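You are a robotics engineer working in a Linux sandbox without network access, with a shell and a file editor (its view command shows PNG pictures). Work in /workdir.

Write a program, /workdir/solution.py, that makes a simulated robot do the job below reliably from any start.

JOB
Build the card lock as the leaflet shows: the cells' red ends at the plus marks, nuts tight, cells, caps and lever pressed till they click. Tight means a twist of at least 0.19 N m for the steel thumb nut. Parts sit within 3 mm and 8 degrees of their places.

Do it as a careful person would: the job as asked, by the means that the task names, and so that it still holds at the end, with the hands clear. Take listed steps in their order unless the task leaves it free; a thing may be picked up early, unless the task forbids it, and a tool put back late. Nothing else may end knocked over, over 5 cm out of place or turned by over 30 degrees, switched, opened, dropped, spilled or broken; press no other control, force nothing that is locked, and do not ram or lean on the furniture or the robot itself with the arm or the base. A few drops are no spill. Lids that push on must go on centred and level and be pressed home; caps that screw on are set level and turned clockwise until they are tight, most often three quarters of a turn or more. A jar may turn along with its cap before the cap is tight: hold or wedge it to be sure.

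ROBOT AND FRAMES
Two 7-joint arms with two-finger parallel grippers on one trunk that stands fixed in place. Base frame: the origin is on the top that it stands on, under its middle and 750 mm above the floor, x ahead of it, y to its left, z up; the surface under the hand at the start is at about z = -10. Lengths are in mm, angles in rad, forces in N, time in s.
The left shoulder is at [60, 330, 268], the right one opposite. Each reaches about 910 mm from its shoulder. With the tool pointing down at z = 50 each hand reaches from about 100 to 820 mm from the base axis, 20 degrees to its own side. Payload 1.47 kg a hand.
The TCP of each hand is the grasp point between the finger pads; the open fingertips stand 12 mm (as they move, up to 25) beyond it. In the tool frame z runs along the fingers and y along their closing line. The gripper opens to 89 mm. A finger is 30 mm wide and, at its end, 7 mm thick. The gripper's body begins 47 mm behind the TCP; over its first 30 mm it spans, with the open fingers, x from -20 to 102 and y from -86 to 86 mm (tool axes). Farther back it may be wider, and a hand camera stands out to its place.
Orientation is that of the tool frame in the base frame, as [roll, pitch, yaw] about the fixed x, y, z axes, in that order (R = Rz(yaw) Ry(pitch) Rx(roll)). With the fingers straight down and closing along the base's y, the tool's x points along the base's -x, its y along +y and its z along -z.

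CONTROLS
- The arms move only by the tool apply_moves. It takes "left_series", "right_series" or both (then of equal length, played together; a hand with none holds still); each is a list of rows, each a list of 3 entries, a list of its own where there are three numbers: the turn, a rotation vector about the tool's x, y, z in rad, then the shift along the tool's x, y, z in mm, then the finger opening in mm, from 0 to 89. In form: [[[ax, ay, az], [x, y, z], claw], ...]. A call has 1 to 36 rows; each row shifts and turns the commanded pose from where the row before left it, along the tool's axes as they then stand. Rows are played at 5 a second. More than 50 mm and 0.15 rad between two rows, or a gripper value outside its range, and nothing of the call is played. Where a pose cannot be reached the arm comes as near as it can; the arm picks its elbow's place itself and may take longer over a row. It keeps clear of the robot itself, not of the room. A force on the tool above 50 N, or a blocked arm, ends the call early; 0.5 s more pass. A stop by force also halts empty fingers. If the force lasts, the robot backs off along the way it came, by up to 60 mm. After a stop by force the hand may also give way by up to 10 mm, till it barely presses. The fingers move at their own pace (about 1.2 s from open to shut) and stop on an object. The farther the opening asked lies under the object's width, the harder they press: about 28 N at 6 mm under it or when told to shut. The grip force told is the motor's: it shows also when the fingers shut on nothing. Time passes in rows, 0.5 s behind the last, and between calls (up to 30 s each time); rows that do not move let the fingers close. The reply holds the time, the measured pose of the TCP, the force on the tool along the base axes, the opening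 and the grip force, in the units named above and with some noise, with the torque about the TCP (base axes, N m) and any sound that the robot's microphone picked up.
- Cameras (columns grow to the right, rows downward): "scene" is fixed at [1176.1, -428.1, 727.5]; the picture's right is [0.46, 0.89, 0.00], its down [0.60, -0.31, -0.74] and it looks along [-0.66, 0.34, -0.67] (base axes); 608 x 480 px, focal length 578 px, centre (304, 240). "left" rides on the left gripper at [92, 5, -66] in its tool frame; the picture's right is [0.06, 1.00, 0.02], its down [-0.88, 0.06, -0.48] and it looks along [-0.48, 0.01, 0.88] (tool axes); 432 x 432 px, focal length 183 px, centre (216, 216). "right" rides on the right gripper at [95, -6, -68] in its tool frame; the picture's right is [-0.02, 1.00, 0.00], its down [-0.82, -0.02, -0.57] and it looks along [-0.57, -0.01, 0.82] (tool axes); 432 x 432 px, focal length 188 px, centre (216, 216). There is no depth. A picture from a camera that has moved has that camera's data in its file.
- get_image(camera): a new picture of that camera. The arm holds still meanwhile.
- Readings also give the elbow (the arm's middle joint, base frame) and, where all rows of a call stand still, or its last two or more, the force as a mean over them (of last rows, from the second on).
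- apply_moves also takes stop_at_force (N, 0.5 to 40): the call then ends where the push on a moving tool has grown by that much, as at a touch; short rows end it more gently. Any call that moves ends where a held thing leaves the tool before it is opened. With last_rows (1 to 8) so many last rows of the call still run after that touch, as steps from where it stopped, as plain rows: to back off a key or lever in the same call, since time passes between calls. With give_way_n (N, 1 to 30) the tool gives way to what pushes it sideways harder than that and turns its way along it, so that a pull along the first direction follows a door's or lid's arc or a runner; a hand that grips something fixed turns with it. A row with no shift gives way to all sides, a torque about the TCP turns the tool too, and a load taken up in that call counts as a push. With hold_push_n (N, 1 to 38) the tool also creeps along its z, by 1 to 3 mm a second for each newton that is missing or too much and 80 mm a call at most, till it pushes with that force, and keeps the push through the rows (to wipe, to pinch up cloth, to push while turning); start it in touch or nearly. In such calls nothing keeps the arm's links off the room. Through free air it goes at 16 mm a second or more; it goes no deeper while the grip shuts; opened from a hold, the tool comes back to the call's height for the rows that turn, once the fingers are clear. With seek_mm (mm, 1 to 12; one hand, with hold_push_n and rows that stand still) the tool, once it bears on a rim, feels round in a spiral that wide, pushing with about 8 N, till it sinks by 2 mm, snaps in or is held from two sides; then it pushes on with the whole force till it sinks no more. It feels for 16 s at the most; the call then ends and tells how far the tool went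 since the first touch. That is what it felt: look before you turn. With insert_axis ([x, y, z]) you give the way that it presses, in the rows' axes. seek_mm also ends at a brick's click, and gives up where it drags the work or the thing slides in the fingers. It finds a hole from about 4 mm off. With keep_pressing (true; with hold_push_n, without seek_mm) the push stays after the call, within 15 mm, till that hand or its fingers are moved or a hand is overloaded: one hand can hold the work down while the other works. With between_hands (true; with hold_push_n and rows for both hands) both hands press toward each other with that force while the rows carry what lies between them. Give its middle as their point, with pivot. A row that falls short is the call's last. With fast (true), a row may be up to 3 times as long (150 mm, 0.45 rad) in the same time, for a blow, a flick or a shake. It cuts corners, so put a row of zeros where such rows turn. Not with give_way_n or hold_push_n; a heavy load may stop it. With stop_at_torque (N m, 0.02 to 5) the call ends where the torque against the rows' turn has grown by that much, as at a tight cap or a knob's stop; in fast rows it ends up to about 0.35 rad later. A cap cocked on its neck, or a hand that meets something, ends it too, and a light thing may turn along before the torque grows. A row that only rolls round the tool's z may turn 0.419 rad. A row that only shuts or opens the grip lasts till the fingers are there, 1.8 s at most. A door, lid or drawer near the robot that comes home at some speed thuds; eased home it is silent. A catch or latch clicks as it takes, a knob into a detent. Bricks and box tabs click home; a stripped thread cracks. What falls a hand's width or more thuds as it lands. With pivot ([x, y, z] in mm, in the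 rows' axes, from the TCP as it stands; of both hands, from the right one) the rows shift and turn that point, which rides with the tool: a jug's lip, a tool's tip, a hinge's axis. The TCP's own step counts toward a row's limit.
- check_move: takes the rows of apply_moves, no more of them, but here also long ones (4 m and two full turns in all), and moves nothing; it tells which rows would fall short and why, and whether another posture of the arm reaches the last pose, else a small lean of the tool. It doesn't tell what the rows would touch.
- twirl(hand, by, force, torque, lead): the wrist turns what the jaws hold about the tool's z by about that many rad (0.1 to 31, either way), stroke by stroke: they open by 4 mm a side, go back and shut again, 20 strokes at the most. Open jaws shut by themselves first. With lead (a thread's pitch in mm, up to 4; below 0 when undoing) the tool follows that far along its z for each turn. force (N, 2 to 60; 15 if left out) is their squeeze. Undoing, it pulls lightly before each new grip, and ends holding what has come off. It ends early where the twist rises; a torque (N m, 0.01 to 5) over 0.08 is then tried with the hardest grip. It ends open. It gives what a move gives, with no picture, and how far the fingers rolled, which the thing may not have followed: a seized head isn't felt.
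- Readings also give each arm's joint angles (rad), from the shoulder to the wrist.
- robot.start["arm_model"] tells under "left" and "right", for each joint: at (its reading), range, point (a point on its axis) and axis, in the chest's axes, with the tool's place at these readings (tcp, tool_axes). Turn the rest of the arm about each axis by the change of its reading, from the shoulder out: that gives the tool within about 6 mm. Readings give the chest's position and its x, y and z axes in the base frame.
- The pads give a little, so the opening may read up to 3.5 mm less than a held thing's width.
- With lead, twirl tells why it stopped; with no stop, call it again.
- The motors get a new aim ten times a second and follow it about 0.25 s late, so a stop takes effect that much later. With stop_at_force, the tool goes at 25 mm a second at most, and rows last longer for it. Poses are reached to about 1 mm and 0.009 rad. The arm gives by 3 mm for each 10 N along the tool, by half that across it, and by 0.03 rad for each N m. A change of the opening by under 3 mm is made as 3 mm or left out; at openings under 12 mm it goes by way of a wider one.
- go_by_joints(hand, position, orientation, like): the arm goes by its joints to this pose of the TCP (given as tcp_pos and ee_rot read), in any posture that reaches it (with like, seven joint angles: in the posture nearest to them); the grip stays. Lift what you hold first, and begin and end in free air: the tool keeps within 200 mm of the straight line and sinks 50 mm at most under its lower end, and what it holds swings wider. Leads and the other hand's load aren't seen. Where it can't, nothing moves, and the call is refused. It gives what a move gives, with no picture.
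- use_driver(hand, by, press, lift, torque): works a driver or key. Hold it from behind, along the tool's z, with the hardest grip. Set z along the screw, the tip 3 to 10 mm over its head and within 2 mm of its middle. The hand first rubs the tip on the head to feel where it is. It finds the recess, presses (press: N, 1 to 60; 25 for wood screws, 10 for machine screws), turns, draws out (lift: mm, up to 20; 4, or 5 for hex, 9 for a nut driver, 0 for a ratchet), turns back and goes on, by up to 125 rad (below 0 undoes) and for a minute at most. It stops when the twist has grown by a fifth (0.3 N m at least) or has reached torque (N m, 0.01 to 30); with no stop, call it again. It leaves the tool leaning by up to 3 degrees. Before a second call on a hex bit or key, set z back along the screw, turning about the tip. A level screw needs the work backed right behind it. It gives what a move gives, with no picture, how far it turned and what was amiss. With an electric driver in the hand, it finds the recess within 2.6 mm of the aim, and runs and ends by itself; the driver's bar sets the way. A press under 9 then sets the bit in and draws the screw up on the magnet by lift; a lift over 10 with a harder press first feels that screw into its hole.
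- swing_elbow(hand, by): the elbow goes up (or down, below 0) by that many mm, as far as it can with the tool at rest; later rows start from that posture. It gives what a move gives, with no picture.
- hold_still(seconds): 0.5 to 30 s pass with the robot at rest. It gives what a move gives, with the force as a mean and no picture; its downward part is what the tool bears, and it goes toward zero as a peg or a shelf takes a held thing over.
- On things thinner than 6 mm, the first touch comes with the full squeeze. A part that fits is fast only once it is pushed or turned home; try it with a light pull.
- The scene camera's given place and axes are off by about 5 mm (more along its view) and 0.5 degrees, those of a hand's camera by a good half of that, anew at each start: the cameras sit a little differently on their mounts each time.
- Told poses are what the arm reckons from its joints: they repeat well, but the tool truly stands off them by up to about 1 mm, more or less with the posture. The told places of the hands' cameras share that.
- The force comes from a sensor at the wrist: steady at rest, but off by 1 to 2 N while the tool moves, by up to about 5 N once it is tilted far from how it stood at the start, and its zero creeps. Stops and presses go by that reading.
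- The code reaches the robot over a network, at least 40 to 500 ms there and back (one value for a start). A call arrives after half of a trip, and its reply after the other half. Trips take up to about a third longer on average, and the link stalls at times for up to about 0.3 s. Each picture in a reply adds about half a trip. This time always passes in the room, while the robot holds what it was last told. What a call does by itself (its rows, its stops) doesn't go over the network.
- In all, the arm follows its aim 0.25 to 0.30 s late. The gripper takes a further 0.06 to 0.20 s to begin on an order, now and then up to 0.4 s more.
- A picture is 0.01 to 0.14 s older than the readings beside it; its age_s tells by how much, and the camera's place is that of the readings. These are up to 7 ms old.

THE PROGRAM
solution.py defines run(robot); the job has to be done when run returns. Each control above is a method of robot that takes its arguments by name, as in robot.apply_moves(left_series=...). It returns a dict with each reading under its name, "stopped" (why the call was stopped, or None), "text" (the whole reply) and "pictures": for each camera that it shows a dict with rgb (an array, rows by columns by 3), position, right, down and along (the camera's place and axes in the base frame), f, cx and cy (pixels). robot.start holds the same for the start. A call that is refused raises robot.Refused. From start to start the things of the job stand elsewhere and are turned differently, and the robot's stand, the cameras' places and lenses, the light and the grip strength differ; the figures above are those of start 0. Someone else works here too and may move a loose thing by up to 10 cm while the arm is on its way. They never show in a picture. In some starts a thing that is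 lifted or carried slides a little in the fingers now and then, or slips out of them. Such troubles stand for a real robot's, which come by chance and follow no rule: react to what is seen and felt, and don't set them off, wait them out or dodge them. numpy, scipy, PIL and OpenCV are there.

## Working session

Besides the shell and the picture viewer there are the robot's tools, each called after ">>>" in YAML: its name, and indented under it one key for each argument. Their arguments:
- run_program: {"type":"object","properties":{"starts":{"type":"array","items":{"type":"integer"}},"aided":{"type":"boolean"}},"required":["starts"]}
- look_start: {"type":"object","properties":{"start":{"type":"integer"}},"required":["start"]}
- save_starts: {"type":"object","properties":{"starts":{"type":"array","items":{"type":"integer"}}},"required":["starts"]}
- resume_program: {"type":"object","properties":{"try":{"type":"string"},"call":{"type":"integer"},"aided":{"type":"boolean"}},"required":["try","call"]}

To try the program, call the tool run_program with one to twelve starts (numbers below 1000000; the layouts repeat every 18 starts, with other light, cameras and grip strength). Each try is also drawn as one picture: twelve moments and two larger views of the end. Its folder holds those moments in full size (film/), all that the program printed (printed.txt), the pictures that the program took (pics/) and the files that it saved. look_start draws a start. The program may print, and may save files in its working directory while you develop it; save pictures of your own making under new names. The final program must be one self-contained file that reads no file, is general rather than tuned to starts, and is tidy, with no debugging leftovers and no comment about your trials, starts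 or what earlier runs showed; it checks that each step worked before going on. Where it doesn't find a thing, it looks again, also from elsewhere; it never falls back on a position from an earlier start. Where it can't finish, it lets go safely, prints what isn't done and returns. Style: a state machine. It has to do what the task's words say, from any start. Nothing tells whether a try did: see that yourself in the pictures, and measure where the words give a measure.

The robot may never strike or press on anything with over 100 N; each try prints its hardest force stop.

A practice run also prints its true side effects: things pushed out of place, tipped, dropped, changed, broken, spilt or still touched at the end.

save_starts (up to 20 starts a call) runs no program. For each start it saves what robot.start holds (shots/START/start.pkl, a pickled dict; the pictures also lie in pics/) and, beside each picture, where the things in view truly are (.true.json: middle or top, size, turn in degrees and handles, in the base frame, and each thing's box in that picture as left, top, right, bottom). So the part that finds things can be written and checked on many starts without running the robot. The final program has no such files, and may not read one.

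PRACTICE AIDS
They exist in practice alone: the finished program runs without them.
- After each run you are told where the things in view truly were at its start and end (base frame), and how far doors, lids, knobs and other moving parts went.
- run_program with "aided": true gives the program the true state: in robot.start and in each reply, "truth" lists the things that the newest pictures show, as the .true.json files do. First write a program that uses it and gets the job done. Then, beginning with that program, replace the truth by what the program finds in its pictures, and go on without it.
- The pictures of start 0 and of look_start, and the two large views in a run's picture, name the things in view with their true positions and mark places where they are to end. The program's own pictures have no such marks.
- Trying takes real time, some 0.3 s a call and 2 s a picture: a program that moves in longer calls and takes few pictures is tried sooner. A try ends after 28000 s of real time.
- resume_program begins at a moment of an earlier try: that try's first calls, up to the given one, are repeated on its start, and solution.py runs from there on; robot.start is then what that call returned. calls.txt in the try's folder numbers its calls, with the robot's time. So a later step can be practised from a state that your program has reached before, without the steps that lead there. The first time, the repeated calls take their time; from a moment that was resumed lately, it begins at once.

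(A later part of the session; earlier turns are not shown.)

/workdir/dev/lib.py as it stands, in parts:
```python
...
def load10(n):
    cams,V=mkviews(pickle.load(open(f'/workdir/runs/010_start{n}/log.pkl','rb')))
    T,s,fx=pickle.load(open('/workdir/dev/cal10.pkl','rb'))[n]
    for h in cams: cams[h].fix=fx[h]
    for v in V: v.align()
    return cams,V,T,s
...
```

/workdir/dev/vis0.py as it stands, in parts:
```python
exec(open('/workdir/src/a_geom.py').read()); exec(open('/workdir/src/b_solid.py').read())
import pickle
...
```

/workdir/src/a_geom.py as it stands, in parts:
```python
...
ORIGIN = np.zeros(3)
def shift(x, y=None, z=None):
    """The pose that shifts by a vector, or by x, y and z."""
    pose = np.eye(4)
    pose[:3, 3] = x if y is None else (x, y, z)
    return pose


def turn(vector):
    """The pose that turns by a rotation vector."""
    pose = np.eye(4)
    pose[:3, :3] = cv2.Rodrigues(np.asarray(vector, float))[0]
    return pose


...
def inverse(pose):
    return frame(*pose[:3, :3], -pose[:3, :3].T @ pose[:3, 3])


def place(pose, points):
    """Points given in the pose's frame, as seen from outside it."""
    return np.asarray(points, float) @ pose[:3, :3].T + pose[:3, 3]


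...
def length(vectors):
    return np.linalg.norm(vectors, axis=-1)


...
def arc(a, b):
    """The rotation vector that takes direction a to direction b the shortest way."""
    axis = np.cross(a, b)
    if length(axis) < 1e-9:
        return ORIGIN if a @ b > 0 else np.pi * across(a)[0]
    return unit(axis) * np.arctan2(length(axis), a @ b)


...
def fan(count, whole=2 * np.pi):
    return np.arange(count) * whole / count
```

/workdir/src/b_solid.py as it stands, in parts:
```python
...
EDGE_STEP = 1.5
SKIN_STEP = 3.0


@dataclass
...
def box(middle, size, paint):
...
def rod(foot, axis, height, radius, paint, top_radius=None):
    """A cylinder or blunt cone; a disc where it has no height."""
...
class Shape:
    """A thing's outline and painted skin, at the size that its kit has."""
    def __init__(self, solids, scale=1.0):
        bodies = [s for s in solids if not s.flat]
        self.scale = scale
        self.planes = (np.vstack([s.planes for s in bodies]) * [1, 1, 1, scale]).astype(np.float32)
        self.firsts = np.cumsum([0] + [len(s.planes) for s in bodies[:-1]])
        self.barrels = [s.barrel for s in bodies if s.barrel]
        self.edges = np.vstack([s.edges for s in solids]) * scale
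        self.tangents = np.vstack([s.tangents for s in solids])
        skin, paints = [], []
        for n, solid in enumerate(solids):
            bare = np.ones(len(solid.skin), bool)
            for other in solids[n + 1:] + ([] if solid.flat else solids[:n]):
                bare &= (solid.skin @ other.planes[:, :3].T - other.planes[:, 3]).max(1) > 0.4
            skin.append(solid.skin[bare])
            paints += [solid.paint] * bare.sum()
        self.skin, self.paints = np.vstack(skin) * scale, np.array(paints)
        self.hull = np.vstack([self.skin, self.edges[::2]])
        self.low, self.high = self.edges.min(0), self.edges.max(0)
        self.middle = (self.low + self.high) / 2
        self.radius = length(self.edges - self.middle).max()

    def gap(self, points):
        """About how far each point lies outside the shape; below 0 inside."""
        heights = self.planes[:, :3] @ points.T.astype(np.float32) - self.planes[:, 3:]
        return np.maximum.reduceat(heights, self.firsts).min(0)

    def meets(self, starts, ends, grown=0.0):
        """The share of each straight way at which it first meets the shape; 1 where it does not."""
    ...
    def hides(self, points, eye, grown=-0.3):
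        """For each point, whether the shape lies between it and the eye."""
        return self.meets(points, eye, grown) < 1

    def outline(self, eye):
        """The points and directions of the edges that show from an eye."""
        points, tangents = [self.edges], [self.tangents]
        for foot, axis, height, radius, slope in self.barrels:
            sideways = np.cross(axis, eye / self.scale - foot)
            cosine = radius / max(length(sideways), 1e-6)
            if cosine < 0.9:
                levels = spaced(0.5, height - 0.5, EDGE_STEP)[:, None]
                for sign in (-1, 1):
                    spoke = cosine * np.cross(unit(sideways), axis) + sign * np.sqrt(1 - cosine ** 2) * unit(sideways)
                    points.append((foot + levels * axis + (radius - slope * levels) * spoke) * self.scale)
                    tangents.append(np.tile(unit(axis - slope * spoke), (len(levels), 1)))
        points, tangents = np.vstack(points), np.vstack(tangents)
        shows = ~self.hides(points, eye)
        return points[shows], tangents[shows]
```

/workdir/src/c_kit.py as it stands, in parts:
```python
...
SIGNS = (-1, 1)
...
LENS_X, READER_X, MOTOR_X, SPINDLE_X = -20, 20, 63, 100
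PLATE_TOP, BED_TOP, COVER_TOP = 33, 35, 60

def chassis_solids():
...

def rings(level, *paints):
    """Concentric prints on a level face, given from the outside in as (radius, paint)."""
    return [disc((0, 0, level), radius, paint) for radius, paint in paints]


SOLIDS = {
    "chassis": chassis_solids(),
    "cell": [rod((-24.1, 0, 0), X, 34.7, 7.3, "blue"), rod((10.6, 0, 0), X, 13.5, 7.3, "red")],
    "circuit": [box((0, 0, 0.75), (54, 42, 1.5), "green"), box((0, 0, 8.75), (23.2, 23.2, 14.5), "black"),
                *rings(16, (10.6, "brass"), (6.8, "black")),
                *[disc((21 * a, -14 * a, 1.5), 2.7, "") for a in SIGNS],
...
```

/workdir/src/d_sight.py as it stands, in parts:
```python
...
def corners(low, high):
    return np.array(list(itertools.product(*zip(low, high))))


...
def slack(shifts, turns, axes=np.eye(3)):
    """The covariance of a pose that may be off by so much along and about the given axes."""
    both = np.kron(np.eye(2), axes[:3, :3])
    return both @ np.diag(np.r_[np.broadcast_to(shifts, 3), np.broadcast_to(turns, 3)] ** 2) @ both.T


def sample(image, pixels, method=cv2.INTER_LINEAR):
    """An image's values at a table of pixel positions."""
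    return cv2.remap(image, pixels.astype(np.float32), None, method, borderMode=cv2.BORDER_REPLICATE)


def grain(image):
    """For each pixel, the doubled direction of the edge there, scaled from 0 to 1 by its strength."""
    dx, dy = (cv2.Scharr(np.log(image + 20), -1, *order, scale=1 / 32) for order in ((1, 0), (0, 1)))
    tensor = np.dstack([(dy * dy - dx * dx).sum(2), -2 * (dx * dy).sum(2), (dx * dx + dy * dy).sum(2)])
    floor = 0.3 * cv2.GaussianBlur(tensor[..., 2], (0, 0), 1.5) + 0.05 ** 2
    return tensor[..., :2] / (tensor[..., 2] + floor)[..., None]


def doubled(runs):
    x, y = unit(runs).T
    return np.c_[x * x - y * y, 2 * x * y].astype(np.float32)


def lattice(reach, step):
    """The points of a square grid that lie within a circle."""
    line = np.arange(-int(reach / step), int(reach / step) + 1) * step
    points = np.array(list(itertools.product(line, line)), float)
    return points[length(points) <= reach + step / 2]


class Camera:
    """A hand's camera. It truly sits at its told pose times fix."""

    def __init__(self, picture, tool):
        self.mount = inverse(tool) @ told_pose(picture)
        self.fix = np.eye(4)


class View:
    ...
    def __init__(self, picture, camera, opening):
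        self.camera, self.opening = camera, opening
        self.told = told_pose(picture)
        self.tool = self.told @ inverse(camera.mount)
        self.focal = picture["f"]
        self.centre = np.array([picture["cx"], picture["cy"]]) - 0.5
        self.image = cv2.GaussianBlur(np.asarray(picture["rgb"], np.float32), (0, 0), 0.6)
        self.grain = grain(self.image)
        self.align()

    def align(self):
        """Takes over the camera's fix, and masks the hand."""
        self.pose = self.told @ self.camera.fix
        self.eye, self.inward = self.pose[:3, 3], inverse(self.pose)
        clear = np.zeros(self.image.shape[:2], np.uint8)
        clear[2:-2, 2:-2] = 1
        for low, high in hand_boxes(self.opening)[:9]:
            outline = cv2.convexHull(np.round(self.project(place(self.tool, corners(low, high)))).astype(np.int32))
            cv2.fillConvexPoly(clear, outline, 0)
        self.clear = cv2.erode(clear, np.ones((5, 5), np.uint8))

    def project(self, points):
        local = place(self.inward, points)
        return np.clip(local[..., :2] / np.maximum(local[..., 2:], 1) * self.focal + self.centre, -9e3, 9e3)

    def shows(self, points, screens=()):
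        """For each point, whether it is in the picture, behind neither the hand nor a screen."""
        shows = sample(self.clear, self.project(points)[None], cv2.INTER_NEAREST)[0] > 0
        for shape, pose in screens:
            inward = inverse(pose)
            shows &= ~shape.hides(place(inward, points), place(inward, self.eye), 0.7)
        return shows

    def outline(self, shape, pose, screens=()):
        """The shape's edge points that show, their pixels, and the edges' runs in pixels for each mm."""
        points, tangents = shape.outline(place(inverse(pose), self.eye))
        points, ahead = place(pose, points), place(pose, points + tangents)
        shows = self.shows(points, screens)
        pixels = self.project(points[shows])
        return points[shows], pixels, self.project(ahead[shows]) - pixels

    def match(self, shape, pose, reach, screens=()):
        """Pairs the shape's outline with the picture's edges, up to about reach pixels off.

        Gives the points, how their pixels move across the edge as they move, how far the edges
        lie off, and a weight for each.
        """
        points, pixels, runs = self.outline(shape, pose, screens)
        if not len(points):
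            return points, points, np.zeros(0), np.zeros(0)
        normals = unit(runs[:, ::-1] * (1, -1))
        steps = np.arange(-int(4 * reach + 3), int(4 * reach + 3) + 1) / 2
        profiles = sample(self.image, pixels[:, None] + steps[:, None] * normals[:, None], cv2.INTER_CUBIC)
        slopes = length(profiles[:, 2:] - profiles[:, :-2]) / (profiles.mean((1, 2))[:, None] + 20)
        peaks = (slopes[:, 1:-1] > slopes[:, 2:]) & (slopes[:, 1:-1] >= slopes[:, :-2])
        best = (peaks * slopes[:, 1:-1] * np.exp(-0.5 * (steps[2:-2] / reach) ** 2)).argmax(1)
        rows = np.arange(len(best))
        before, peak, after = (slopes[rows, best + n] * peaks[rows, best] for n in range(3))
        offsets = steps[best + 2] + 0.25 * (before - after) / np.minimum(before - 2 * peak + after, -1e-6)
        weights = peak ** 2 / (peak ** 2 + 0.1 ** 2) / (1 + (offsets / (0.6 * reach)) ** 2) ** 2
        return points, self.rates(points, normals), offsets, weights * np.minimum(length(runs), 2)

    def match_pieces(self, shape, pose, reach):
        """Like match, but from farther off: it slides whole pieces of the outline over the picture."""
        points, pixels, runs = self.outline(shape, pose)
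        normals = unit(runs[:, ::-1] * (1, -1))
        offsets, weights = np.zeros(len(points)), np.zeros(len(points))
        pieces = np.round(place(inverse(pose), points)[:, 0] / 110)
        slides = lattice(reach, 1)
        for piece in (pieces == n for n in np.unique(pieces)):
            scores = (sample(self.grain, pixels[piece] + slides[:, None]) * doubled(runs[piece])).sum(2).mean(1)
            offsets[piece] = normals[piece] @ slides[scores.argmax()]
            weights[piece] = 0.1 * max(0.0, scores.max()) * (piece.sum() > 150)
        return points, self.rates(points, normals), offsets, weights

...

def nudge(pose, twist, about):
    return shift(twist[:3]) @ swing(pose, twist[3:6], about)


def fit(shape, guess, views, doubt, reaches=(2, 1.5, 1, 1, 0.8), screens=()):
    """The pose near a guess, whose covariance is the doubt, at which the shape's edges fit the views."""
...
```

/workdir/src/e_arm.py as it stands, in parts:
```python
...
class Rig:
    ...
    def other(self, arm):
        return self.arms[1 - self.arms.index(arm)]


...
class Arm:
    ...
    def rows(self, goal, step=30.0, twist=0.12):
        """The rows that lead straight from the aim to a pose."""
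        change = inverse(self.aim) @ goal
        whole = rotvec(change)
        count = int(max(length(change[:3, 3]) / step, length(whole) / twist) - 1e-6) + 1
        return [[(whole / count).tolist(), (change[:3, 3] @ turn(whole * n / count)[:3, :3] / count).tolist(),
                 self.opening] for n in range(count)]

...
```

```bash
cd /workdir && python - <<'E'
s=open('src/b_solid.py').read()
a=s.index('        self.skin, self.paints = '); b=s.index('        self.low, self.high')
s=s[:a]+'''        skin, paints = np.vstack(skin) * scale, np.array(paints)
        self.hull = np.vstack([skin, self.edges[::2]])
        self.paints = [paint for paint in dict.fromkeys(paints) if paint]
        patches = [thinned(skin[paints == paint], 160) for paint in self.paints]
        self.skin = np.vstack(patches)
        self.patches = np.repeat(np.arange(len(patches)), [len(patch) for patch in patches])
'''+s[b:]
s=s.replace('''    def outline(self, eye):
        """The points and directions of the edges that show from an eye."""''','''    def outline(self, eye, most=9999):
        """The points and directions of the edges that show from an eye."""''')
s=s.replace("points, tangents = np.vstack(points), np.vstack(tangents)\n","points, tangents = thinned(np.vstack(points), most), thinned(np.vstack(tangents), most)\n")
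open('src/b_solid.py','w').write(s)
s=open('src/a_geom.py').read()
s+='''def thinned(rows, most):
    """At most so many of the rows, evenly picked."""
    if len(rows) <= most:
        return rows
    return rows[np.sort((np.arange(most) * 0.618034 % 1 * len(rows)).astype(int))]


def lattice(reach, step):
    """The points of a square grid that lie within a circle."""
    line = np.arange(-int(reach / step), int(reach / step) + 1) * step
    points = np.array(list(itertools.product(line, line)), float)
    return points[length(points) <= reach + step / 2]


def ramp(values, zero, one):
    return np.clip((values - zero) / (one - zero), 0, 1)


'''
open('src/a_geom.py','w').write(s)
s=open('src/d_sight.py').read()
a=s.index('def lattice'); b=s.index('class Camera')
s=s[:a]+'''def blurred(image, sigma):
    return cv2.GaussianBlur(image, (0, 0), sigma) if sigma else image


def colour_cast(image):
    """The logarithmic tint of the picture's grey things."""
    pixels = image[::3, ::3].reshape(-1, 3)
    tints = np.log(pixels[(pixels.min(1) > 50) & (pixels.max(1) < 250)])
    tints -= tints.mean(1, keepdims=True)
    cast = np.zeros(3)
    for reach in (0.15, 0.1, 0.06, 0.04, 0.04):
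        cast = np.median(np.vstack([cast, tints[length(tints - cast) < reach]]), axis=0)
    return cast


HUES = {"red": (-25, 14), "orange": (14, 30), "wood": (24, 41), "bronze": (26, 43), "brass": (28, 54),
        "lime": (110, 142), "green": (132, 165), "blue": (195, 225)}


def likeness(image, paint):
    """For each pixel of a picture without a cast, from 0 to 1, how much it looks like a paint."""
    levels = np.log(image + 100).astype(np.float32)
    chroma = levels.max(2) - levels.min(2)
    if paint == "black":
        light = levels.mean(2)
        return ramp(light - cv2.blur(light, (41, 41)), -0.02, -0.15)
    if paint == "steel":
        return ramp(chroma, 0.22, 0.1) * ramp(levels @ np.float32([-0.55, 1, -0.45]), 0.07, 0.03)
    low, high = HUES[paint]
    hue = cv2.cvtColor(levels, cv2.COLOR_RGB2HSV)[..., 0]
    beyond = np.abs((hue - (low + high) / 2 + 180) % 360 - 180) - (high - low) / 2
    return ramp(beyond, 10, 0) * ramp(chroma, 0.11, 0.2)


'''+s[b:]
s=s.replace('''        self.fix = np.eye(4)
''','''        self.fix = np.eye(4)
        self.casts = []
''')
s=s.replace('''        self.image = cv2.GaussianBlur(np.asarray(picture["rgb"], np.float32), (0, 0), 0.6)
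        self.grain = grain(self.image)
        self.align()
''','''        self.image = blurred(np.asarray(picture["rgb"], np.float32), 0.6)
        self.layers = {}
        camera.casts.append(colour_cast(self.image))
        self.align()

    def layer(self, name, blur=0):
        """The picture's grain, how crooked its edges are, or its likeness to a paint."""
        if (name, blur) not in self.layers:
            if name == "crooked":
                layer = blurred(length(self.layer("grain")), blur) - length(self.layer("grain", blur))
            elif blur:
                layer = blurred(self.layer(name), blur)
            elif name == "grain":
                layer = grain(self.image)
            else:
                layer = likeness(self.image / np.exp(np.median(self.camera.casts, axis=0)), name)
            self.layers[name, blur] = layer
        return self.layers[name, blur]
''')
s=s.replace('''            scores = (sample(self.grain, pixels[piece] + slides[:, None]) * doubled(runs[piece])).sum(2).mean(1)
''','''            found = sample(self.layer("grain"), pixels[piece] + slides[:, None])
            scores = (found * doubled(runs[piece])).sum(2).mean(1)
''')
s=s.replace('''    """An image's values at a table of pixel positions."""
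''','''    """An image's values at a table of pixel positions."""
    if not pixels.size:
        return np.zeros(pixels.shape[:2] + image.shape[2:], image.dtype)
''')
s=s.replace('''        for shape, pose in screens:
            inward = inverse(pose)
            shows &= ~shape.hides(place(inward, points), place(inward, self.eye), 0.7)
        return shows''','''        for shape, pose in screens:
            inward = inverse(pose)
            local, eye = place(inward, points), place(inward, self.eye)
            doubtful = shows & shape.may_hide(local, eye)
            if doubtful.any():
                shows[doubtful] = ~shape.hides(local[doubtful], eye, 0.3)
        return shows''')
s=s.replace("def outline(self, shape, pose, screens=()):","def outline(self, shape, pose, screens=(), most=9999):").replace("shape.outline(place(inverse(pose), self.eye))","shape.outline(place(inverse(pose), self.eye), most)")
s=s.replace('''def nudge(''','''def rate(shape, pose, views, screens=(), twists=np.zeros((1, 6)), blur=0):
    """How well the shape's edges and its paints agree with the views, for each twist of a pose."""
    middle = place(pose, shape.middle)
    turns = Rotation.from_rotvec(twists[:, 3:]).as_matrix()
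    sums = np.zeros((len(shape.paints) + 1, len(twists)))
    counts = np.zeros(len(sums))
    for view in views:
        points, _, runs = view.outline(shape, pose, screens, 500 if blur else 1500)
        skin = place(pose, shape.skin)
        shows = view.shows(skin, screens) & ~shape.hides(shape.skin, place(inverse(pose), view.eye))
        arms = (np.vstack([points, skin[shows]]) - middle).T.astype(np.float32)
        local = ((view.inward[:3, :3] @ turns).astype(np.float32) @ arms
                 + place(view.inward, middle + twists[:, :3]).astype(np.float32)[..., None])
        pixels = (local[:, :2] / np.maximum(local[:, 2:], 1)).transpose(0, 2, 1) * view.focal + view.centre
        sums[0] += np.tensordot(sample(view.layer("grain", blur), pixels[:, :len(points)]), doubled(runs))
        counts[0] += len(points)
        for n, paint in enumerate(shape.paints):
            patch = pixels[:, len(points):][:, shape.patches[shows] == n]
            sums[n + 1] += sample(view.layer(paint, blur / 2), patch).sum(1)
            counts[n + 1] += patch.shape[1]
    shares = np.minimum(counts[1:], 40) * np.where(np.arange(len(shape.paints)), 1, 2)
    return sums[0] / (counts[0] + 20), shares @ (sums[1:] / (counts[1:, None] + 2)) / max(shares.sum(), 1)


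def merit(edges, paints):
    return edges + 0.5 * paints


def anneal(shape, pose, views, doubt, screens=(), blurs=(2, 2, 1, 1, 0)):
    """The pose of the best merit that a narrowing random search finds about a pose."""
    dice = np.random.default_rng(0)
    for n, blur in enumerate(blurs):
        twists = dice.multivariate_normal(np.zeros(6), doubt, 160) * 0.65 ** n * np.linspace(0, 1, 160)[:, None] ** 0.3
        best = np.argsort(merit(*rate(shape, pose, views, screens, twists, blur)))[-3:]
        pose = nudge(pose, np.average(twists[best], axis=0, weights=(1, 2, 4)), place(pose, shape.middle))
    return pose


def nudge(''')
open('src/d_sight.py','w').write(s)
s=open('src/b_solid.py').read()
s=s.replace('''    def outline(''','''    def may_hide(self, points, eye):
        """Like hides, but quick and rough: it goes by the shape's bounding box."""
        way = np.where(eye == points, 1e-9, eye - points)
        first, second = (self.low - 1 - points) / way, (self.high + 1 - points) / way
        return np.maximum(np.minimum(first, second).max(1), 0) < np.maximum(first, second).min(1)

    def outline(''')
open('src/b_solid.py','w').write(s)
s=open('src/c_kit.py').read()
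s=s.replace('''def rings(''','''def board_solids():
    """The green board that the chassis is fixed on, with its wooden holders."""
    return [box((0, -45.3, -6), (700, 330, 12), ""), box((300, 65, 7), (21.2, 21.2, 14), "wood"),
            box((310, -135, 13.5), (12.2, 27.6, 27), "wood"), rod((210, -135, 0), Z, 14, 5.2, "wood"),
            rod((-225, -145, 0), Z, 4, 11, "wood"),
            *[box((x, y + 9.8 * a, 1), (24, 4, 2), "wood") for x in (-300, -215) for y in (15, 75) for a in SIGNS]]


def rings(''').replace('''    "chassis": chassis_solids(),
''','''    "board": board_solids(),
    "chassis": chassis_solids(),
''').replace("PLATE_TOP, BED_TOP, COVER_TOP = 33, 35, 60","TABLE_TOP, PLATE_TOP, BED_TOP, COVER_TOP = -12, 33, 35, 60")
s+='''# How each thing may lie, the likeliest first: its turn from upright, and after how much of a
# further turn about the vertical it looks the same.
WHOLE, HALF, QUARTER = 2 * np.pi, np.pi, np.pi / 2
RESTS = {
    "chassis": [(ORIGIN, WHOLE)],
    "cell": [(ORIGIN, WHOLE)],
    "circuit": [(ORIGIN, HALF), (HALF * X, HALF)],
    "motor": [(ORIGIN, HALF), (QUARTER * Y, WHOLE)],
    "cassette": [(ORIGIN, QUARTER), (QUARTER * X, WHOLE), (HALF * X, QUARTER)],
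    "spindle": [(ORIGIN, QUARTER), (QUARTER * X, HALF)],
    "cover": [(ORIGIN, WHOLE)],
    "nut": [(ORIGIN, 0), (HALF * X, 0), (0.75 * X, WHOLE), (QUARTER * X, WHOLE)],
    "cap": [(ORIGIN, 0), (HALF * X, 0)],
    "lens": [(ORIGIN, 0), (HALF * X, 0), (0.65 * X, WHOLE), (QUARTER * X, WHOLE)],
    "lever": [(QUARTER * Y, WHOLE), (-QUARTER * Y, WHOLE), (ORIGIN, WHOLE), (HALF * Y, WHOLE)],
}

# What catches the eye on a long thing: a point of it, and the paint there.
LANDMARKS = {"chassis": ((-68, 0, 35), "red"), "cover": ((READER_X, 0, 30), "bronze"), "lever": ((0, 0, 23), "steel")}


'''
open('src/c_kit.py','w').write(s)
E
cat > src/f_bench.py <<'E'
# ---------------------------------------------------------------------------
# What lies where
# ---------------------------------------------------------------------------

class Relief:
    """A map of how high things stand, with a cell for each square millimetre."""
    CORNER, SIZE = np.array([-200, -900]), np.array([1400, 1800])

    def __init__(self, heights):
        self.heights = np.full(self.SIZE, heights, np.float32)
        self.widened = {}

    def patch(self, points):
        """The window of the map about some points, and its cells' places."""
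        low, high = (np.clip(np.round(end[:2]).astype(int) - self.CORNER, 0, self.SIZE - 1)
                     for end in (np.min(points, axis=0), np.max(points, axis=0)))
        window = np.s_[low[0]:high[0] + 1, low[1]:high[1] + 1]
        return self.heights[window], np.mgrid[window].transpose(1, 2, 0) + self.CORNER

    def stamp(self, shape, pose):
        extent = place(pose, corners(shape.low, shape.high))
        heights, cells = self.patch(extent)
        inward, top, depth = inverse(pose), extent[:, 2].max() + 1, np.ptp(extent[:, 2]) + 2
        for row, line in zip(heights, cells):
            starts = np.c_[line, np.full(len(line), top)]
            shares = shape.meets(place(inward, starts), place(inward, starts - depth * Z))
            row[:] = np.where(shares < 1, np.maximum(row, top - depth * shares), row)

    def under(self, points, margin=0):
        """The greatest height within a margin of each point."""
        if margin not in self.widened:
            kernel = cv2.getStructuringElement(cv2.MORPH_ELLIPSE, (2 * margin + 1,) * 2)
            self.widened[margin] = cv2.dilate(self.heights, kernel)
        cells = np.clip(np.round(points[..., :2]).astype(int) - self.CORNER, 0, self.SIZE - 1)
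        return self.widened[margin][cells[..., 0], cells[..., 1]]

    def headroom(self, points, margin):
        return (points[:, 2] - self.under(points, margin)).min()


def nearest_views(views, point, screens, most):
    showing = [view for view in views if view.shows(point[None], screens)[0]]
    return sorted(showing, key=lambda view: length(view.eye - point))[:most]


def promising(spots, views, paint, screens, most):
    """The spots at which the views show the most crooked edges together with a paint."""
    sums, weights = np.zeros(len(spots)), np.full(len(spots), 700.0 ** -4)
    for view in views:
        for part in np.array_split(np.arange(len(spots)), len(spots) // 9000 + 1):
            pixels = view.project(spots[part])[None]
            distances = length(spots[part] - view.eye)
            blur = 8 if view.eye[2] - spots[:, 2].mean() < 190 else 5
            weight = view.shows(spots[part], screens) * distances ** -4
            sums[part] += weight * (sample(view.layer("crooked", blur), pixels)
                                    * sample(view.layer(paint, blur - 2), pixels))[0]
            weights[part] += weight
    promise, chosen = sums / weights, []
    while len(chosen) < most and len(spots) and promise.max() > 0.002:
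        chosen.append(spots[promise.argmax()])
        promise[length(spots - chosen[-1]) < 22] = 0
    return chosen


def sightings(kind, shape, spot, views, relief, screens, reach=14):
    """Rough poses of a thing whose landmark lies near a spot, the best for each rest, with their merits."""
    landmark = np.array(LANDMARKS[kind][0]) * shape.scale if kind in LANDMARKS else shape.middle
    extent = length(shape.edges - landmark).max()
    slides = lattice(reach, reach / 5.5)
    feet = thinned(shape.hull, 60)
    found = []
    for tip, period in RESTS[kind]:
        tries = []
        for yaw in fan(int(period * min(max(extent / 6, 2.5), 12)) + 1, period):
            pose = shift(spot) @ turn(yaw * Z) @ turn(tip) @ shift(-landmark)
            ground = relief.under(place(pose, feet)[:, :2] + slides[:, None]).mean(1)
            twists = np.c_[slides, ground - ground.max(), np.zeros((len(slides), 3))]
            pose[2, 3] += ground.max() - place(pose, shape.edges)[:, 2].min()
            merits = merit(*rate(shape, pose, views, screens, twists, 2 if extent > 60 else 1))
            tries.append((merits.max(), shift(twists[merits.argmax(), :3]) @ pose))
        found += sorted(tries, key=lambda item: -item[0])[:2 if extent > 60 else 1]
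    return found


@dataclass(eq=False)
class Part:
    kind: str
    shape: Shape
    pose: np.ndarray
    merit: float = 0.0
    built_in: bool = False

    @property
    def middle(self):
        return place(self.pose, self.shape.middle)


class Bench:
    """The board with the chassis, and the parts found so far."""

    def __init__(self, pose, scale, columns):
        self.pose, self.scale = pose, scale
        self.shapes = {kind: Shape(solids, scale) for kind, solids in SOLIDS.items()}
        self.parts = []
        self.ground = Relief(pose[2, 3] + TABLE_TOP * scale)
        self.ground.stamp(Shape(SOLIDS["board"][:1], scale), pose)
        self.fixtures = [(Shape([solid], scale), pose) for solid in SOLIDS["chassis"][:1] + SOLIDS["board"][1:4]]
        self.fixtures += [(Shape([rod((x, y, -30), Z, 330, 56, "")]), np.eye(4)) for x, y in columns]
        leaflet = shift(0, 152 * scale, TABLE_TOP) @ turn(0.94 * X)
        self.fixtures.append((Shape([box((0, 170, -2), (600, 340, 4), "")], scale), pose @ leaflet))
        self.fixed = Relief(self.ground.heights)
        for shape, where in self.fixtures + [(Shape([solid], scale), pose)
                                             for solid in SOLIDS["chassis"] + SOLIDS["board"][4:] if not solid.flat]:
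            self.fixed.stamp(shape, where)

    def screens(self, but=None):
        return self.fixtures + [(part.shape, part.pose) for part in self.parts if part is not but]

    def relief(self, but=None):
        relief = Relief(self.fixed.heights)
        for part in self.parts:
            if part is not but:
                relief.stamp(part.shape, part.pose)
        return relief

    def spots(self, near=None, reach=150):
        """Places on the free parts of the board and of the table round it."""
        x, y = np.mgrid[-470:471:5, -370:190:5]
        spots = place(self.pose, np.c_[x.ravel(), y.ravel(), np.zeros(x.size)])
        if near is not None:
            spots = np.c_[near[:2] + lattice(reach, 4), np.zeros(len(lattice(reach, 4)))]
        spots[:, 2] = self.ground.under(spots)
        return spots[self.relief().under(spots) < spots[:, 2] + 15]

    def vacant(self, shape, pose):
        """Whether a thing at this pose would be clear of all that is known."""
        points = place(pose, thinned(shape.hull, 200))
        return all((other.gap(place(inverse(where), points)) < 1).mean() < 0.2 for other, where in self.screens())

    def search(self, kind, views, spots):
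        """The places where the views show something like a thing, the likeliest first."""
        shape, screens = self.shapes[kind], self.screens()
        paint = LANDMARKS[kind][1] if kind in LANDMARKS else shape.paints[0]
        rough = []
        for spot in promising(spots + (28 if kind == "cover" else 15) * Z, views, paint, screens, 16 if paint == "steel" else 7):
            near = nearest_views(views, spot, screens, 3)
            rough += sightings(kind, shape, spot, near, self.ground, screens)
        found = []
        rough = [item for item in rough if self.vacant(shape, item[1])]
        for _, pose in sorted(rough, key=lambda item: -item[0])[:10]:
            near = nearest_views(views, place(pose, shape.middle) + 6 * Z, screens, 4)
            lean = min(0.2, 7 / shape.radius)
            pose = anneal(shape, pose, near, slack(2.5, (lean, lean, lean / 2)), screens)
            pose = fit(shape, pose, near, slack(1, lean / 2), (1.5, 1, 0.8), screens)
            part = Part(kind, shape, pose, merit(*rate(shape, pose, near, screens))[0])
            part.detail = np.ravel(rate(shape, pose, near, screens))
            if self.vacant(shape, pose):
                found.append(part)
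        return sorted(found, key=lambda part: -part.merit)


E
cat > dev/tsearch.py <<'E'
exec(open('/workdir/dev/lib.py').read())
REF=pickle.load(open('dev/ref10.pkl','rb'))
for n in map(int,sys.argv[1:]):
    cams,V,C,s=load10(n); t=time.time(); B=Bench(C,s,[(60,330),(60,-330),(0,0)]); out=f'{n} {time.time()-t:.0f}s'
    for k,cnt in dict(cover=1,circuit=1,cassette=1,cap=1,cell=4,motor=1,lens=1,lever=1,nut=2,spindle=1).items():
        t=time.time(); F=B.search(k,V,B.spots()); R=[T for kk,T in REF[n] if kk==k]; got=0; out+=f' |{k[:4]}'
        for p in F:
            if not B.vacant(p.shape,p.pose): continue
            d=min(length(p.middle-place(T,p.shape.middle)) for T in R); T=min(R,key=lambda T:length(p.middle-place(T,p.shape.middle)))
            ax=0 if k in('cell','cover') else 2; an=np.degrees(length(arc(T[:3,ax],p.pose[:3,ax])))
            if got==cnt: out+=f' ({p.detail[0]*100:.0f},{p.detail[1]*100:.0f})'; break
            out+=f' {p.detail[0]*100:.0f},{p.detail[1]*100:.0f}'+(f'!!{d:.0f}' if d>3 else '')+(f'!a{an:.0f}' if an>12 else ''); B.parts.append(p); got+=1
        out+=' MISS'*(cnt-got)+(f' {time.time()-t:.0f}s' if time.time()-t>8 else '')
    print(out,flush=True)
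E
export OMP_NUM_THREADS=1; time (python dev/tsearch.py 0 1 3 4 5 6 & python dev/tsearch.py 7 8 11 13 15 17; wait)
```

```text
Traceback (most recent call last):
  File "/workdir/dev/tsearch.py", line 4, in <module>
    cams,V,C,s=load10(n); t=time.time(); B=Bench(C,s,[(60,330),(60,-330),(0,0)]); out=f'{n} {time.time()-t:.0f}s'
                                           ~~~~~^^^^^^^^^^^^^^^^^^^^^^^^^^^^^^^^
  File "/workdir/src/f_bench.py", line 106, in __init__
    self.ground.stamp(Shape(SOLIDS["board"][:1], scale), pose)
                      ~~~~~^^^^^^^^^^^^^^^^^^^^^^^^^^^^
  File "/workdir/src/b_solid.py", line 92, in __init__
    self.skin = np.vstack(patches)
                ~~~~~~~~~^^^^^^^^^
ValueError: need at least one array to concatenate
Traceback (most recent call last):
  File "/workdir/dev/tsearch.py", line 4, in <module>
    cams,V,C,s=load10(n); t=time.time(); B=Bench(C,s,[(60,330),(60,-330),(0,0)]); out=f'{n} {time.time()-t:.0f}s'
                                           ~~~~~^^^^^^^^^^^^^^^^^^^^^^^^^^^^^^^^
  File "/workdir/src/f_bench.py", line 106, in __init__
    self.ground.stamp(Shape(SOLIDS["board"][:1], scale), pose)
                      ~~~~~^^^^^^^^^^^^^^^^^^^^^^^^^^^^
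  File "/workdir/src/b_solid.py", line 92, in __init__
    self.skin = np.vstack(patches)
                ~~~~~~~~~^^^^^^^^^
ValueError: need at least one array to concatenate

real	0m0.699s
user	0m1.087s
sys	0m0.133s
```

```bash
cd /workdir && sed -i 's/(700, 330, 12), "")/(700, 330, 12), "green")/' src/c_kit.py && sed -i 's/330, 56, "")/330, 56, "steel")/; s/(600, 340, 4), "")/(600, 340, 4), "steel")/' src/f_bench.py && export OMP_NUM_THREADS=1; time (python dev/tsearch.py 0 1 3 4 5 6 2>&1 | tail -8 & python dev/tsearch.py 7 8 11 13 15 17 2>&1 | tail -8; wait)
```

```text
0 0s |cove 52,63!a180 (14,16) |circ 59,92 (18,61) |cass 64,87 (50,38) |cap 27,78!!292!a37 (32,64) |cell 49,79 44,71 38,71 32,53!!13!a179 |moto 50,76 (22,34) |lens 56,82 (26,47) |leve 38,96!!775!a146 (33,97) 49s |nut 56,82!!314!a24 50,85 (43,80) |spin 39,99!!480!a65 (35,99)
1 0s |cove 24,59!!113!a180 (4,51) |circ 52,88 (34,54) |cass 64,88 (35,63) |cap 48,55!a179 (26,50) |cell 51,76 52,71 42,84 28,53!!15!a171 |moto 51,70 (16,38) |lens 52,90 (9,63) |leve 37,97!!155!a88 (27,87) 51s |nut 49,94 45,93 (27,87) |spin 47,99!!311!a90 (33,99)
3 0s |cove 26,56!!109!a179 (23,55) |circ 46,68 (3,32) |cass 69,85 (26,92) |cap 40,63!a157 (21,75) |cell 50,77 49,73 42,74 41,69 |moto 44,81 (18,69) |lens 14,38!!637!a42 (6,11) |leve 53,90 (38,99) 45s |nut 56,98 57,93 (23,95) |spin 44,98!!611!a82 (38,99)
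4 0s |cove 56,68!a180 (7,17) |circ 52,84 (23,49) |cass 68,94 (40,47) |cap 24,90!!698!a43 (11,55) |cell 58,74 53,80 55,72 33,51!!13!a179 |moto 59,78 (35,43) |lens 58,95 |leve 48,86 (40,98) 44s |nut 53,92 46,89!!148!a39 (34,84) |spin 41,99!!648!a56 (40,99)
5 0s |cove 26,65!!104!a180 (23,57) |circ 53,77 (11,61) |cass 60,86 (26,95) |cap 26,78!!328!a155 (-2,53) |cell 53,80 50,77 49,78 44,56!!13!a179 |moto 56,72 (18,86) |lens 52,75 (7,57) |leve 40,99!!178!a95 (38,99) 42s |nut 61,95!!229!a15 52,86 (47,86) |spin 47,99!!119!a98 (45,99)
6 0s |cove 25,50!!110!a180 (18,19) |circ 49,78 (41,34) |cass 61,90 (47,48) |cap 65,80 (38,90) |cell 50,73 52,62 48,66 26,50!!16!a170 |moto 47,77!a17 |lens 59,97 |leve 58,87 (37,99) 44s |nut 51,93 28,89!!684!a38 (24,97) |spin 43,99!!409!a79 (42,99)
7 0s |cove 20,58!!113 (14,67) |circ 55,93 (52,56) |cass 61,79 (32,60) |cap 57,62!a179 (21,59) |cell 39,70 38,72 38,69 18,52!!12!a143 |moto 55,80 (16,30) |lens 55,93!a13 |leve 39,99!!129!a77 (37,99) 51s |nut 55,93 45,88 (20,98) |spin 38,99!!271!a56 (31,99)
8 0s |cove 24,51!!107!a180 (24,50) |circ 55,89 |cass 67,87 (42,86) |cap 25,75!!618!a134 (14,86) |cell 56,73 55,68 49,73 39,62!!15!a164 |moto 57,64 (36,35) |lens 53,85 |leve 51,89 (37,99) 49s |nut 54,87 48,88 (45,90) |spin 40,99!!658!a81 (35,99)
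11 0s |cove 24,49!!111!a180 (12,30) |circ 46,84 (43,49) |cass 59,91!a177 (39,82) |cap 30,51!!271!a24 (20,52) |cell 56,84 50,75 47,78 32,57!!14!a150 |moto 19,72!!309!a40 (12,71) |lens 42,74 (25,78) |leve 44,99!!204!a88 (46,94) 45s |nut 61,87!!230 58,86 (45,93) |spin 44,99!!660!a59 (37,98)
13 0s |cove 14,38!!104!a180 (8,39) |circ 50,81 |cass 61,86 (14,36) |cap 37,92!!705!a142 (44,65) |cell 50,59 43,73 44,55 33,47!!13!a178 |moto 46,74 (26,31) |lens 55,97!a14 |leve 50,85 (31,96) 47s |nut 52,89 32,84!!67!a99 (22,95) |spin 34,99!!671!a50 (34,99)
15 0s |cove 29,55!!69 (15,56) |circ 42,76 (19,35) |cass 53,87 (28,82) |cap 49,56!a174 (26,83) |cell 47,72 48,63 43,69 36,64 |moto 43,72 |lens 62,91 |leve 55,75 (36,99) 44s |nut 51,83!a14 38,98 (35,98) |spin 44,97!!265!a89 (35,97)
17 0s |cove 20,53!!110!a179 (20,48) |circ 56,91 |cass 64,91 (17,92) |cap 45,73!a14 (18,86) |cell 54,81 48,77 41,82 35,58!!15!a168 |moto 52,75 (11,60) |lens 63,98 |leve 57,92 (36,99) 49s |nut 58,94 42,95 (31,98) |spin 43,99!!680!a80 (39,99)
real	8m21.920s
user	16m18.258s
sys	0m1.370s
```

```bash
cd /workdir && python - <<'E'
s=open('src/f_bench.py').read()
a=s.index('def promising'); b=s.index('@dataclass(eq=False)')
s=s[:a]+'''class Plan:
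    """What the views show at each height over a square of ground, as seen from above."""
    CELL, STOREY = 3.0, 5.0

    def __init__(self, views, middle, reach, ground, screens):
        self.views = views
        line = np.arange(-round(reach / self.CELL) * 2, round(reach / self.CELL) * 2 + 1) * self.CELL / 2
        cells = np.dstack(np.meshgrid(middle[0] + line, middle[1] + line))
        self.points = np.dstack([cells, blurred(ground.under(cells), 4)])
        self.masks = [view.mask(screens) for view in views]
        self.storeys = {}
        self.layers = {}

    def storey(self, number):
        """The colours, the grain and the edges' strength at one height, mostly from the nearest views."""
        if number not in self.storeys:
            points = self.points + number * self.STOREY * Z
            sums = np.zeros(points[::2, ::2].shape[:2] + (7,), np.float32)
            for view, mask in zip(self.views, self.masks):
                weights = ((view.eye[2] - points[::2, ::2, 2]) * 200 / length(view.eye - points[::2, ::2]) ** 2) ** 4
                x, y, wide, high = cv2.boundingRect((weights > 0.003).astype(np.uint8))
                if wide:
                    pixels = view.project(points[2 * y:2 * (y + high) - 1, 2 * x:2 * (x + wide) - 1])
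                    image = sample(view.layer("colour"), pixels)
                    lines = grain(image)
                    found = np.dstack([image, blurred(np.dstack([lines, length(lines)]), 1), np.ones(image.shape[:2])])
                    weights = weights[y:y + high, x:x + wide] * sample(mask, pixels[::2, ::2], cv2.INTER_NEAREST)
                    sums[y:y + high, x:x + wide] += weights[..., None] * found[::2, ::2]
            self.storeys[number] = sums / (sums[..., 6:] + 1e-4)
        return self.storeys[number]

    def layer(self, name, height):
        key = name, round(height / self.STOREY)
        if key not in self.layers:
            storey = self.storey(key[1])
            if name in ("cos", "sin", "edge"):
                self.layers[key] = storey[..., 3 + ("cos", "sin", "edge").index(name)].copy()
            else:
                self.layers[key] = likeness(storey[..., :3], name) * (storey[..., 6] > 0.9)
        return self.layers[key]

    def merits(self, shape, attitude):
        """A map of the merit of a thing that lies on the ground in some attitude."""
        above = place(inverse(attitude), 1e4 * Z)
        points, tangents = shape.outline(above, 260)
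        terms = []
        for point, run, weight in zip(place(attitude, points), tangents @ attitude[:3, :3].T, balanced(tangents)):
            if abs(run[2]) > 0.8:
                terms.append(("edge", point, 0.6 * weight))
            else:
                terms += zip(("cos", "sin"), (point, point), weight * doubled(run[None])[0])
        shows = ~shape.hides(shape.skin, above)
        skin = thinned(np.flatnonzero(shows), 50)
        terms += [(shape.paints[shape.patches[n]], place(attitude, shape.skin[n]), 0.35 / len(skin)) for n in skin]
        size, rim = len(self.points[::2]), int(2 * shape.radius / self.CELL) + 1
        total = np.zeros((size + 2 * rim,) * 2, np.float32)
        for name, point, weight in terms:
            x, y = rim - np.round(point[:2] / self.CELL).astype(int)
            total[y:y + size, x:x + size] += np.float32(weight) * self.layer(name, point[2])
        return total[rim:-rim, rim:-rim]

    def sightings(self, shape, rests):
        """Rough poses of a thing that differ from each other, the likeliest first."""
        peaks = []
        for tip, period in rests:
            for yaw in fan(int(period * np.clip(shape.radius / 5, 2.5, 16)) + 1, period):
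                attitude = turn(yaw * Z) @ turn(tip) @ shift(-shape.middle)
                attitude[2, 3] -= place(attitude, shape.edges)[:, 2].min()
                merits = self.merits(shape, attitude)
                rows, columns = np.nonzero(merits == cv2.dilate(merits, np.ones((9, 9))))
                peaks += [(merits[rows[n], columns[n]], self.points[2 * rows[n], 2 * columns[n]], attitude)
                          for n in np.argsort(merits[rows, columns])[-5:]]
        taken = []
        for _, spot, attitude in sorted(peaks, key=lambda peak: -peak[0]):
            if all(length(spot - other) > shape.radius or np.vdot(attitude[:3, :3], lie[:3, :3]) < 1.5
                   or abs(attitude[2, 2] - lie[2, 2]) > 0.1 for other, lie in taken):
                taken.append((spot, attitude))
                yield shift(spot) @ attitude


'''+s[b:]
a=s.index('    def spots('); b=s.index('    def vacant')
s=s[:a]+s[b:]
a=s.index('    def search(')
s=s[:a]+'''    def plan(self, views, middle=None, reach=480):
        middle = place(self.pose, -70 * Y) if middle is None else middle
        return Plan(views, middle, reach, self.ground, self.screens())

    def search(self, kind, plan, most=10):
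        """The places where a plan's views show something like a thing, the likeliest first."""
        shape, screens = self.shapes[kind], self.screens()
        rough = (pose for pose in plan.sightings(shape, RESTS[kind]) if self.vacant(shape, pose))
        found = []
        for pose in itertools.islice(rough, most):
            views = nearest_views(plan.views, place(pose, shape.middle) + 6 * Z, screens, 4)
            lean = min(0.2, 7 / shape.radius)
            pose = anneal(shape, pose, views, slack(2, (lean, lean, lean / 2)), screens)
            pose = fit(shape, pose, views, slack(1, lean / 2), (1.5, 1, 0.8), screens)
            if self.vacant(shape, pose):
                found.append(Part(kind, shape, pose, rate(shape, pose, views, screens)))
        return sorted(found, key=lambda part: -part.rating.merit)


'''
s=s.replace("    merit: float = 0.0\n","    rating: Rating = None\n")
open('src/f_bench.py','w').write(s)

s=open('src/d_sight.py').read()
s=s.replace('''        """The picture's grain, how crooked its edges are, or its likeness to a paint."""''','''        """The picture's grain, its colour without the cast, or its likeness to a paint."""''')
s=s.replace('''            if name == "crooked":
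                layer = blurred(length(self.layer("grain")), blur) - length(self.layer("grain", blur))
            elif blur:''','''            if blur:''')
s=s.replace('''            else:
                layer = likeness(self.image / np.exp(np.median(self.camera.casts, axis=0)), name)''','''            elif name == "colour":
                layer = self.image / np.exp(np.median(self.camera.casts, axis=0)).astype(np.float32)
            else:
                layer = likeness(self.layer("colour"), name)''')
s=s.replace('''            outline = cv2.convexHull(np.round(self.project(place(self.tool, corners(low, high)))).astype(np.int32))
            cv2.fillConvexPoly(clear, outline, 0)
        self.clear = cv2.erode(clear, np.ones((5, 5), np.uint8))
''','''            self.blot(clear, place(self.tool, corners(low, high)))
        self.clear = clear

    def blot(self, mask, points):
        """Clears the pixels of a convex body, and of a rim about it, from a mask."""
        points = points[place(self.inward, points)[:, 2] > 10]
        if len(points):
            outline = cv2.convexHull(np.round(self.project(points)).astype(np.int32))
            cv2.fillConvexPoly(mask, outline, 0)
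            cv2.polylines(mask, [outline], True, 0, 3)

    def mask(self, screens):
        """The pixels that show neither the hand nor any of the screens."""
        mask = self.clear.copy()
        for shape, pose in screens:
            self.blot(mask, place(pose, shape.edges))
        return mask
''')
s=s.replace('''        """The shape's edge points that show, their pixels, and the edges' runs in pixels for each mm."""''','''        """The shape's edge points that show, their pixels, and the edges' runs in the picture and in the shape."""''')
s=s.replace("return points[shows], pixels, self.project(ahead[shows]) - pixels","return points[shows], pixels, self.project(ahead[shows]) - pixels, tangents[shows]").replace("points, pixels, runs = self.outline","points, pixels, runs, _ = self.outline")
a=s.index('def rate('); b=s.index('def anneal')
s=s[:a]+'''def balanced(tangents):
    """Weights for edge points that give the rarer directions more say."""
    groups = np.abs(tangents).argmax(1)
    weights = (np.bincount(groups, minlength=3)[groups] + 0.03 * len(groups)) ** -0.6
    return weights / weights.sum()


@dataclass
class Rating:
    """How well a shape's edges and paints agree with pictures, each up to 1, and how much of it shows."""
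    edges: float
    paints: float
    share: float

    @property
    def merit(self):
        return (self.edges + 0.5 * self.paints) * min(self.share, 1.1) ** 0.35


def rate(shape, pose, views, screens=(), twists=np.zeros((1, 6)), blur=0):
    """The rating of a pose, or one that holds a value for each of its twists."""
    middle = place(pose, shape.middle)
    turns = Rotation.from_rotvec(twists[:, 3:]).as_matrix()
    sums = np.zeros((len(shape.paints) + 1, len(twists)))
    counts = np.zeros(len(sums))
    for view in views:
        points, _, runs, tangents = view.outline(shape, pose, screens, RATED_POINTS)
        skin = place(pose, shape.skin)
        shows = view.shows(skin, screens) & ~shape.hides(shape.skin, place(inverse(pose), view.eye))
        arms = (np.vstack([points, skin[shows]]) - middle).T.astype(np.float32)
        local = ((view.inward[:3, :3] @ turns).astype(np.float32) @ arms
                 + place(view.inward, middle + twists[:, :3]).astype(np.float32)[..., None])
        pixels = (local[:, :2] / np.maximum(local[:, 2:], 1)).transpose(0, 2, 1) * view.focal + view.centre
        if len(points):
            found = sample(view.layer("grain", blur), pixels[:, :len(points)])
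            sums[0] += np.tensordot(found, doubled(runs) * balanced(tangents)[:, None] * len(points))
            counts[0] += len(points)
        for n, paint in enumerate(shape.paints):
            patch = pixels[:, len(points):][:, shape.patches[shows] == n]
            sums[n + 1] += sample(view.layer(paint, blur / 2), patch).sum(1)
            counts[n + 1] += patch.shape[1]
    says = np.minimum(counts[1:], 40) * np.where(np.arange(len(shape.paints)), 1, 2)
    paints = says @ (sums[1:] / (counts[1:, None] + 2)) / max(says.sum(), 1)
    return Rating(np.squeeze(sums[0] / (counts[0] + 10))[()], np.squeeze(paints)[()],
                  counts[0] / shape.usual / max(len(views), 1))


'''+s[b:]
s=s.replace("np.argsort(merit(*rate(shape, pose, views, screens, twists, blur)))","np.argsort(rate(shape, pose, views, screens, twists, blur).merit)")
open('src/d_sight.py','w').write(s)
s=open('src/b_solid.py').read()
s=s.replace("SKIN_STEP = 3.0\n","SKIN_STEP = 3.0\nRATED_POINTS = 600\n").replace('''        self.radius = length(self.edges - self.middle).max()
''','''        self.radius = length(self.edges - self.middle).max()
        self.usual = len(self.outline(np.array([90.0, 70.0, 300.0]), RATED_POINTS)[0])
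''')
open('src/b_solid.py','w').write(s)
s=open('dev/tsearch.py').read()
s=s.replace("t=time.time(); F=B.search(k,V,B.spots());","t=time.time()\n        if k in('cover','lever'): PL=B.plan(V)\n        F=B.search(k,PL);").replace("{p.detail[0]*100:.0f},{p.detail[1]*100:.0f}","{p.rating.merit*100:.0f}")
open('dev/tsearch.py','w').write(s)
E
export OMP_NUM_THREADS=1; time (python dev/tsearch.py 0 1 3 4 5 6 2>&1 | tail -8 & python dev/tsearch.py 7 8 11 13 15 17 2>&1 | tail -8; wait)
```

```text
    merits = self.merits(shape, attitude)
  File "/workdir/src/f_bench.py", line 96, in merits
    terms += zip(("cos", "sin"), (point, point), weight * doubled(run[None])[0])
                                                          ~~~~~~~^^^^^^^^^^^
  File "/workdir/src/d_sight.py", line 51, in doubled
    x, y = unit(runs).T
    ^^^^
ValueError: too many values to unpack (expected 2)
    merits = self.merits(shape, attitude)
  File "/workdir/src/f_bench.py", line 96, in merits
    terms += zip(("cos", "sin"), (point, point), weight * doubled(run[None])[0])
                                                          ~~~~~~~^^^^^^^^^^^
  File "/workdir/src/d_sight.py", line 51, in doubled
    x, y = unit(runs).T
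    ^^^^
ValueError: too many values to unpack (expected 2)
real	0m0.894s
user	0m1.469s
sys	0m0.131s
```

```bash
cd /workdir && sed -i 's/doubled(run\[None\])/doubled(run[None, :2])/' src/f_bench.py && export OMP_NUM_THREADS=1; time (python dev/tsearch.py 0 1 3 4 5 6 2>&1 | tail -8 & python dev/tsearch.py 7 8 11 13 15 17 2>&1 | tail -8; wait)
```

```text
0 0s |cove 98 (39) 8s |circ 104 (41) |cass 105 (75) |cap 87 (50) |cell 88 87 79 72 |moto 89 (54) |lens 97!a14 (20) |leve 70!!31!a179 (62) 15s |nut 65!!164!a97 65!!158!a100 (61) |spin 76!!638!a71 (76)
1 0s |cove 78 (24) 9s |circ 93 (37) |cass 105 (65) |cap 69!a15 (62) |cell 85 85 82 81 (34) |moto 85 (46) |lens 96!a20 |leve 90 (75) 16s |nut 95 86!a23 (62) |spin 73!!607!a86 (70)
3 0s |cove 110 (21) 9s |circ 79 (38) |cass 107 (64) |cap 70!!167!a25 (69) |cell 88 86 78 75 (22) |moto 85 (39) |lens 99 |leve 96 (73) 16s |nut 105 67!!21!a40 (64) |spin 80!!607!a88 (79)
4 0s |cove 115 (27) 9s |circ 87 (28) |cass 111 (70) |cap 88 (55) |cell 96 94 93 88 (0) |moto 97 (43) |lens 102 (22) |leve 90 (76) 15s |nut 100 68!!667!a50 (64) |spin 80!!322!a91 (79)
5 0s |cove 112 (28) 9s |circ 87 (38) |cass 100 (67) |cap 108 (56) |cell 97 90 90 87 (38) |moto 92 (38) |lens 84 |leve 75 (75) 15s |nut 95 91 (54) |spin 84!!278!a90 (83)
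6 0s |cove 102 (19) 10s |circ 83 (40) |cass 101 (65) |cap 96 (83) |cell 84 80 79 78 (31) |moto 87!a16 (49) |lens 104 |leve 98 (80) 17s |nut 99 96 (52) |spin 78!!410!a89 (72)
7 0s |cove 84 (25) 9s |circ 100 (58) |cass 98 (61) |cap 82 (68) |cell 75 74 73 72 |moto 95 (44) |lens 100 (35) |leve 73!!56!a93 (70) 16s |nut 103 62!!166!a113 (59) |spin 79!!559!a74 (74)
8 0s |cove 103 (20) 9s |circ 99 (37) |cass 108 (70) |cap 87 (79) |cell 94 93 90 86 |moto 88 (38) |lens 94 |leve 95 (71) 15s |nut 96 91 (68) |spin 84!!349!a92 (84)
11 0s |cove 106 (44) 9s |circ 86 (44) |cass 96 (67) |cap 101 (67) |cell 97 88 88 86 |moto 88 (43) |lens 89 (56) |leve 89 (70) 16s |nut 103 90 (52) |spin 82!!582!a89 (76)
13 0s |cove 96 (27) 9s |circ 89 (41) |cass 103 |cap 75!a16 (58) |cell 80 78 71 71 (31) |moto 81 (42) |lens 104!a15 |leve 90 (64) 15s |nut 96 71!!24!a111 (67) |spin 86!!656!a76 (76)
15 0s |cove 98 (23) 9s |circ 75 (30) |cass 61!!12!a115 (54) |cap 77!a14 (60) |cell 82 80 77 68 (24) |moto 78 (43) |lens 108!a13 |leve 94 (78) 15s |nut 93!a13 85!!22!a24 (69) |spin 80!!254!a112 (77)
17 0s |cove 79!!4 (32) 9s |circ 101 (29) |cass 106 (55) |cap 81!a13 (63) |cell 96 94 88 80 |moto 89 (49) |lens 112 (14) |leve 95 (84) 17s |nut 106 91 (78) |spin 82!!760!a89 (77)
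real	4m5.462s
user	7m59.172s
sys	0m1.636s
```

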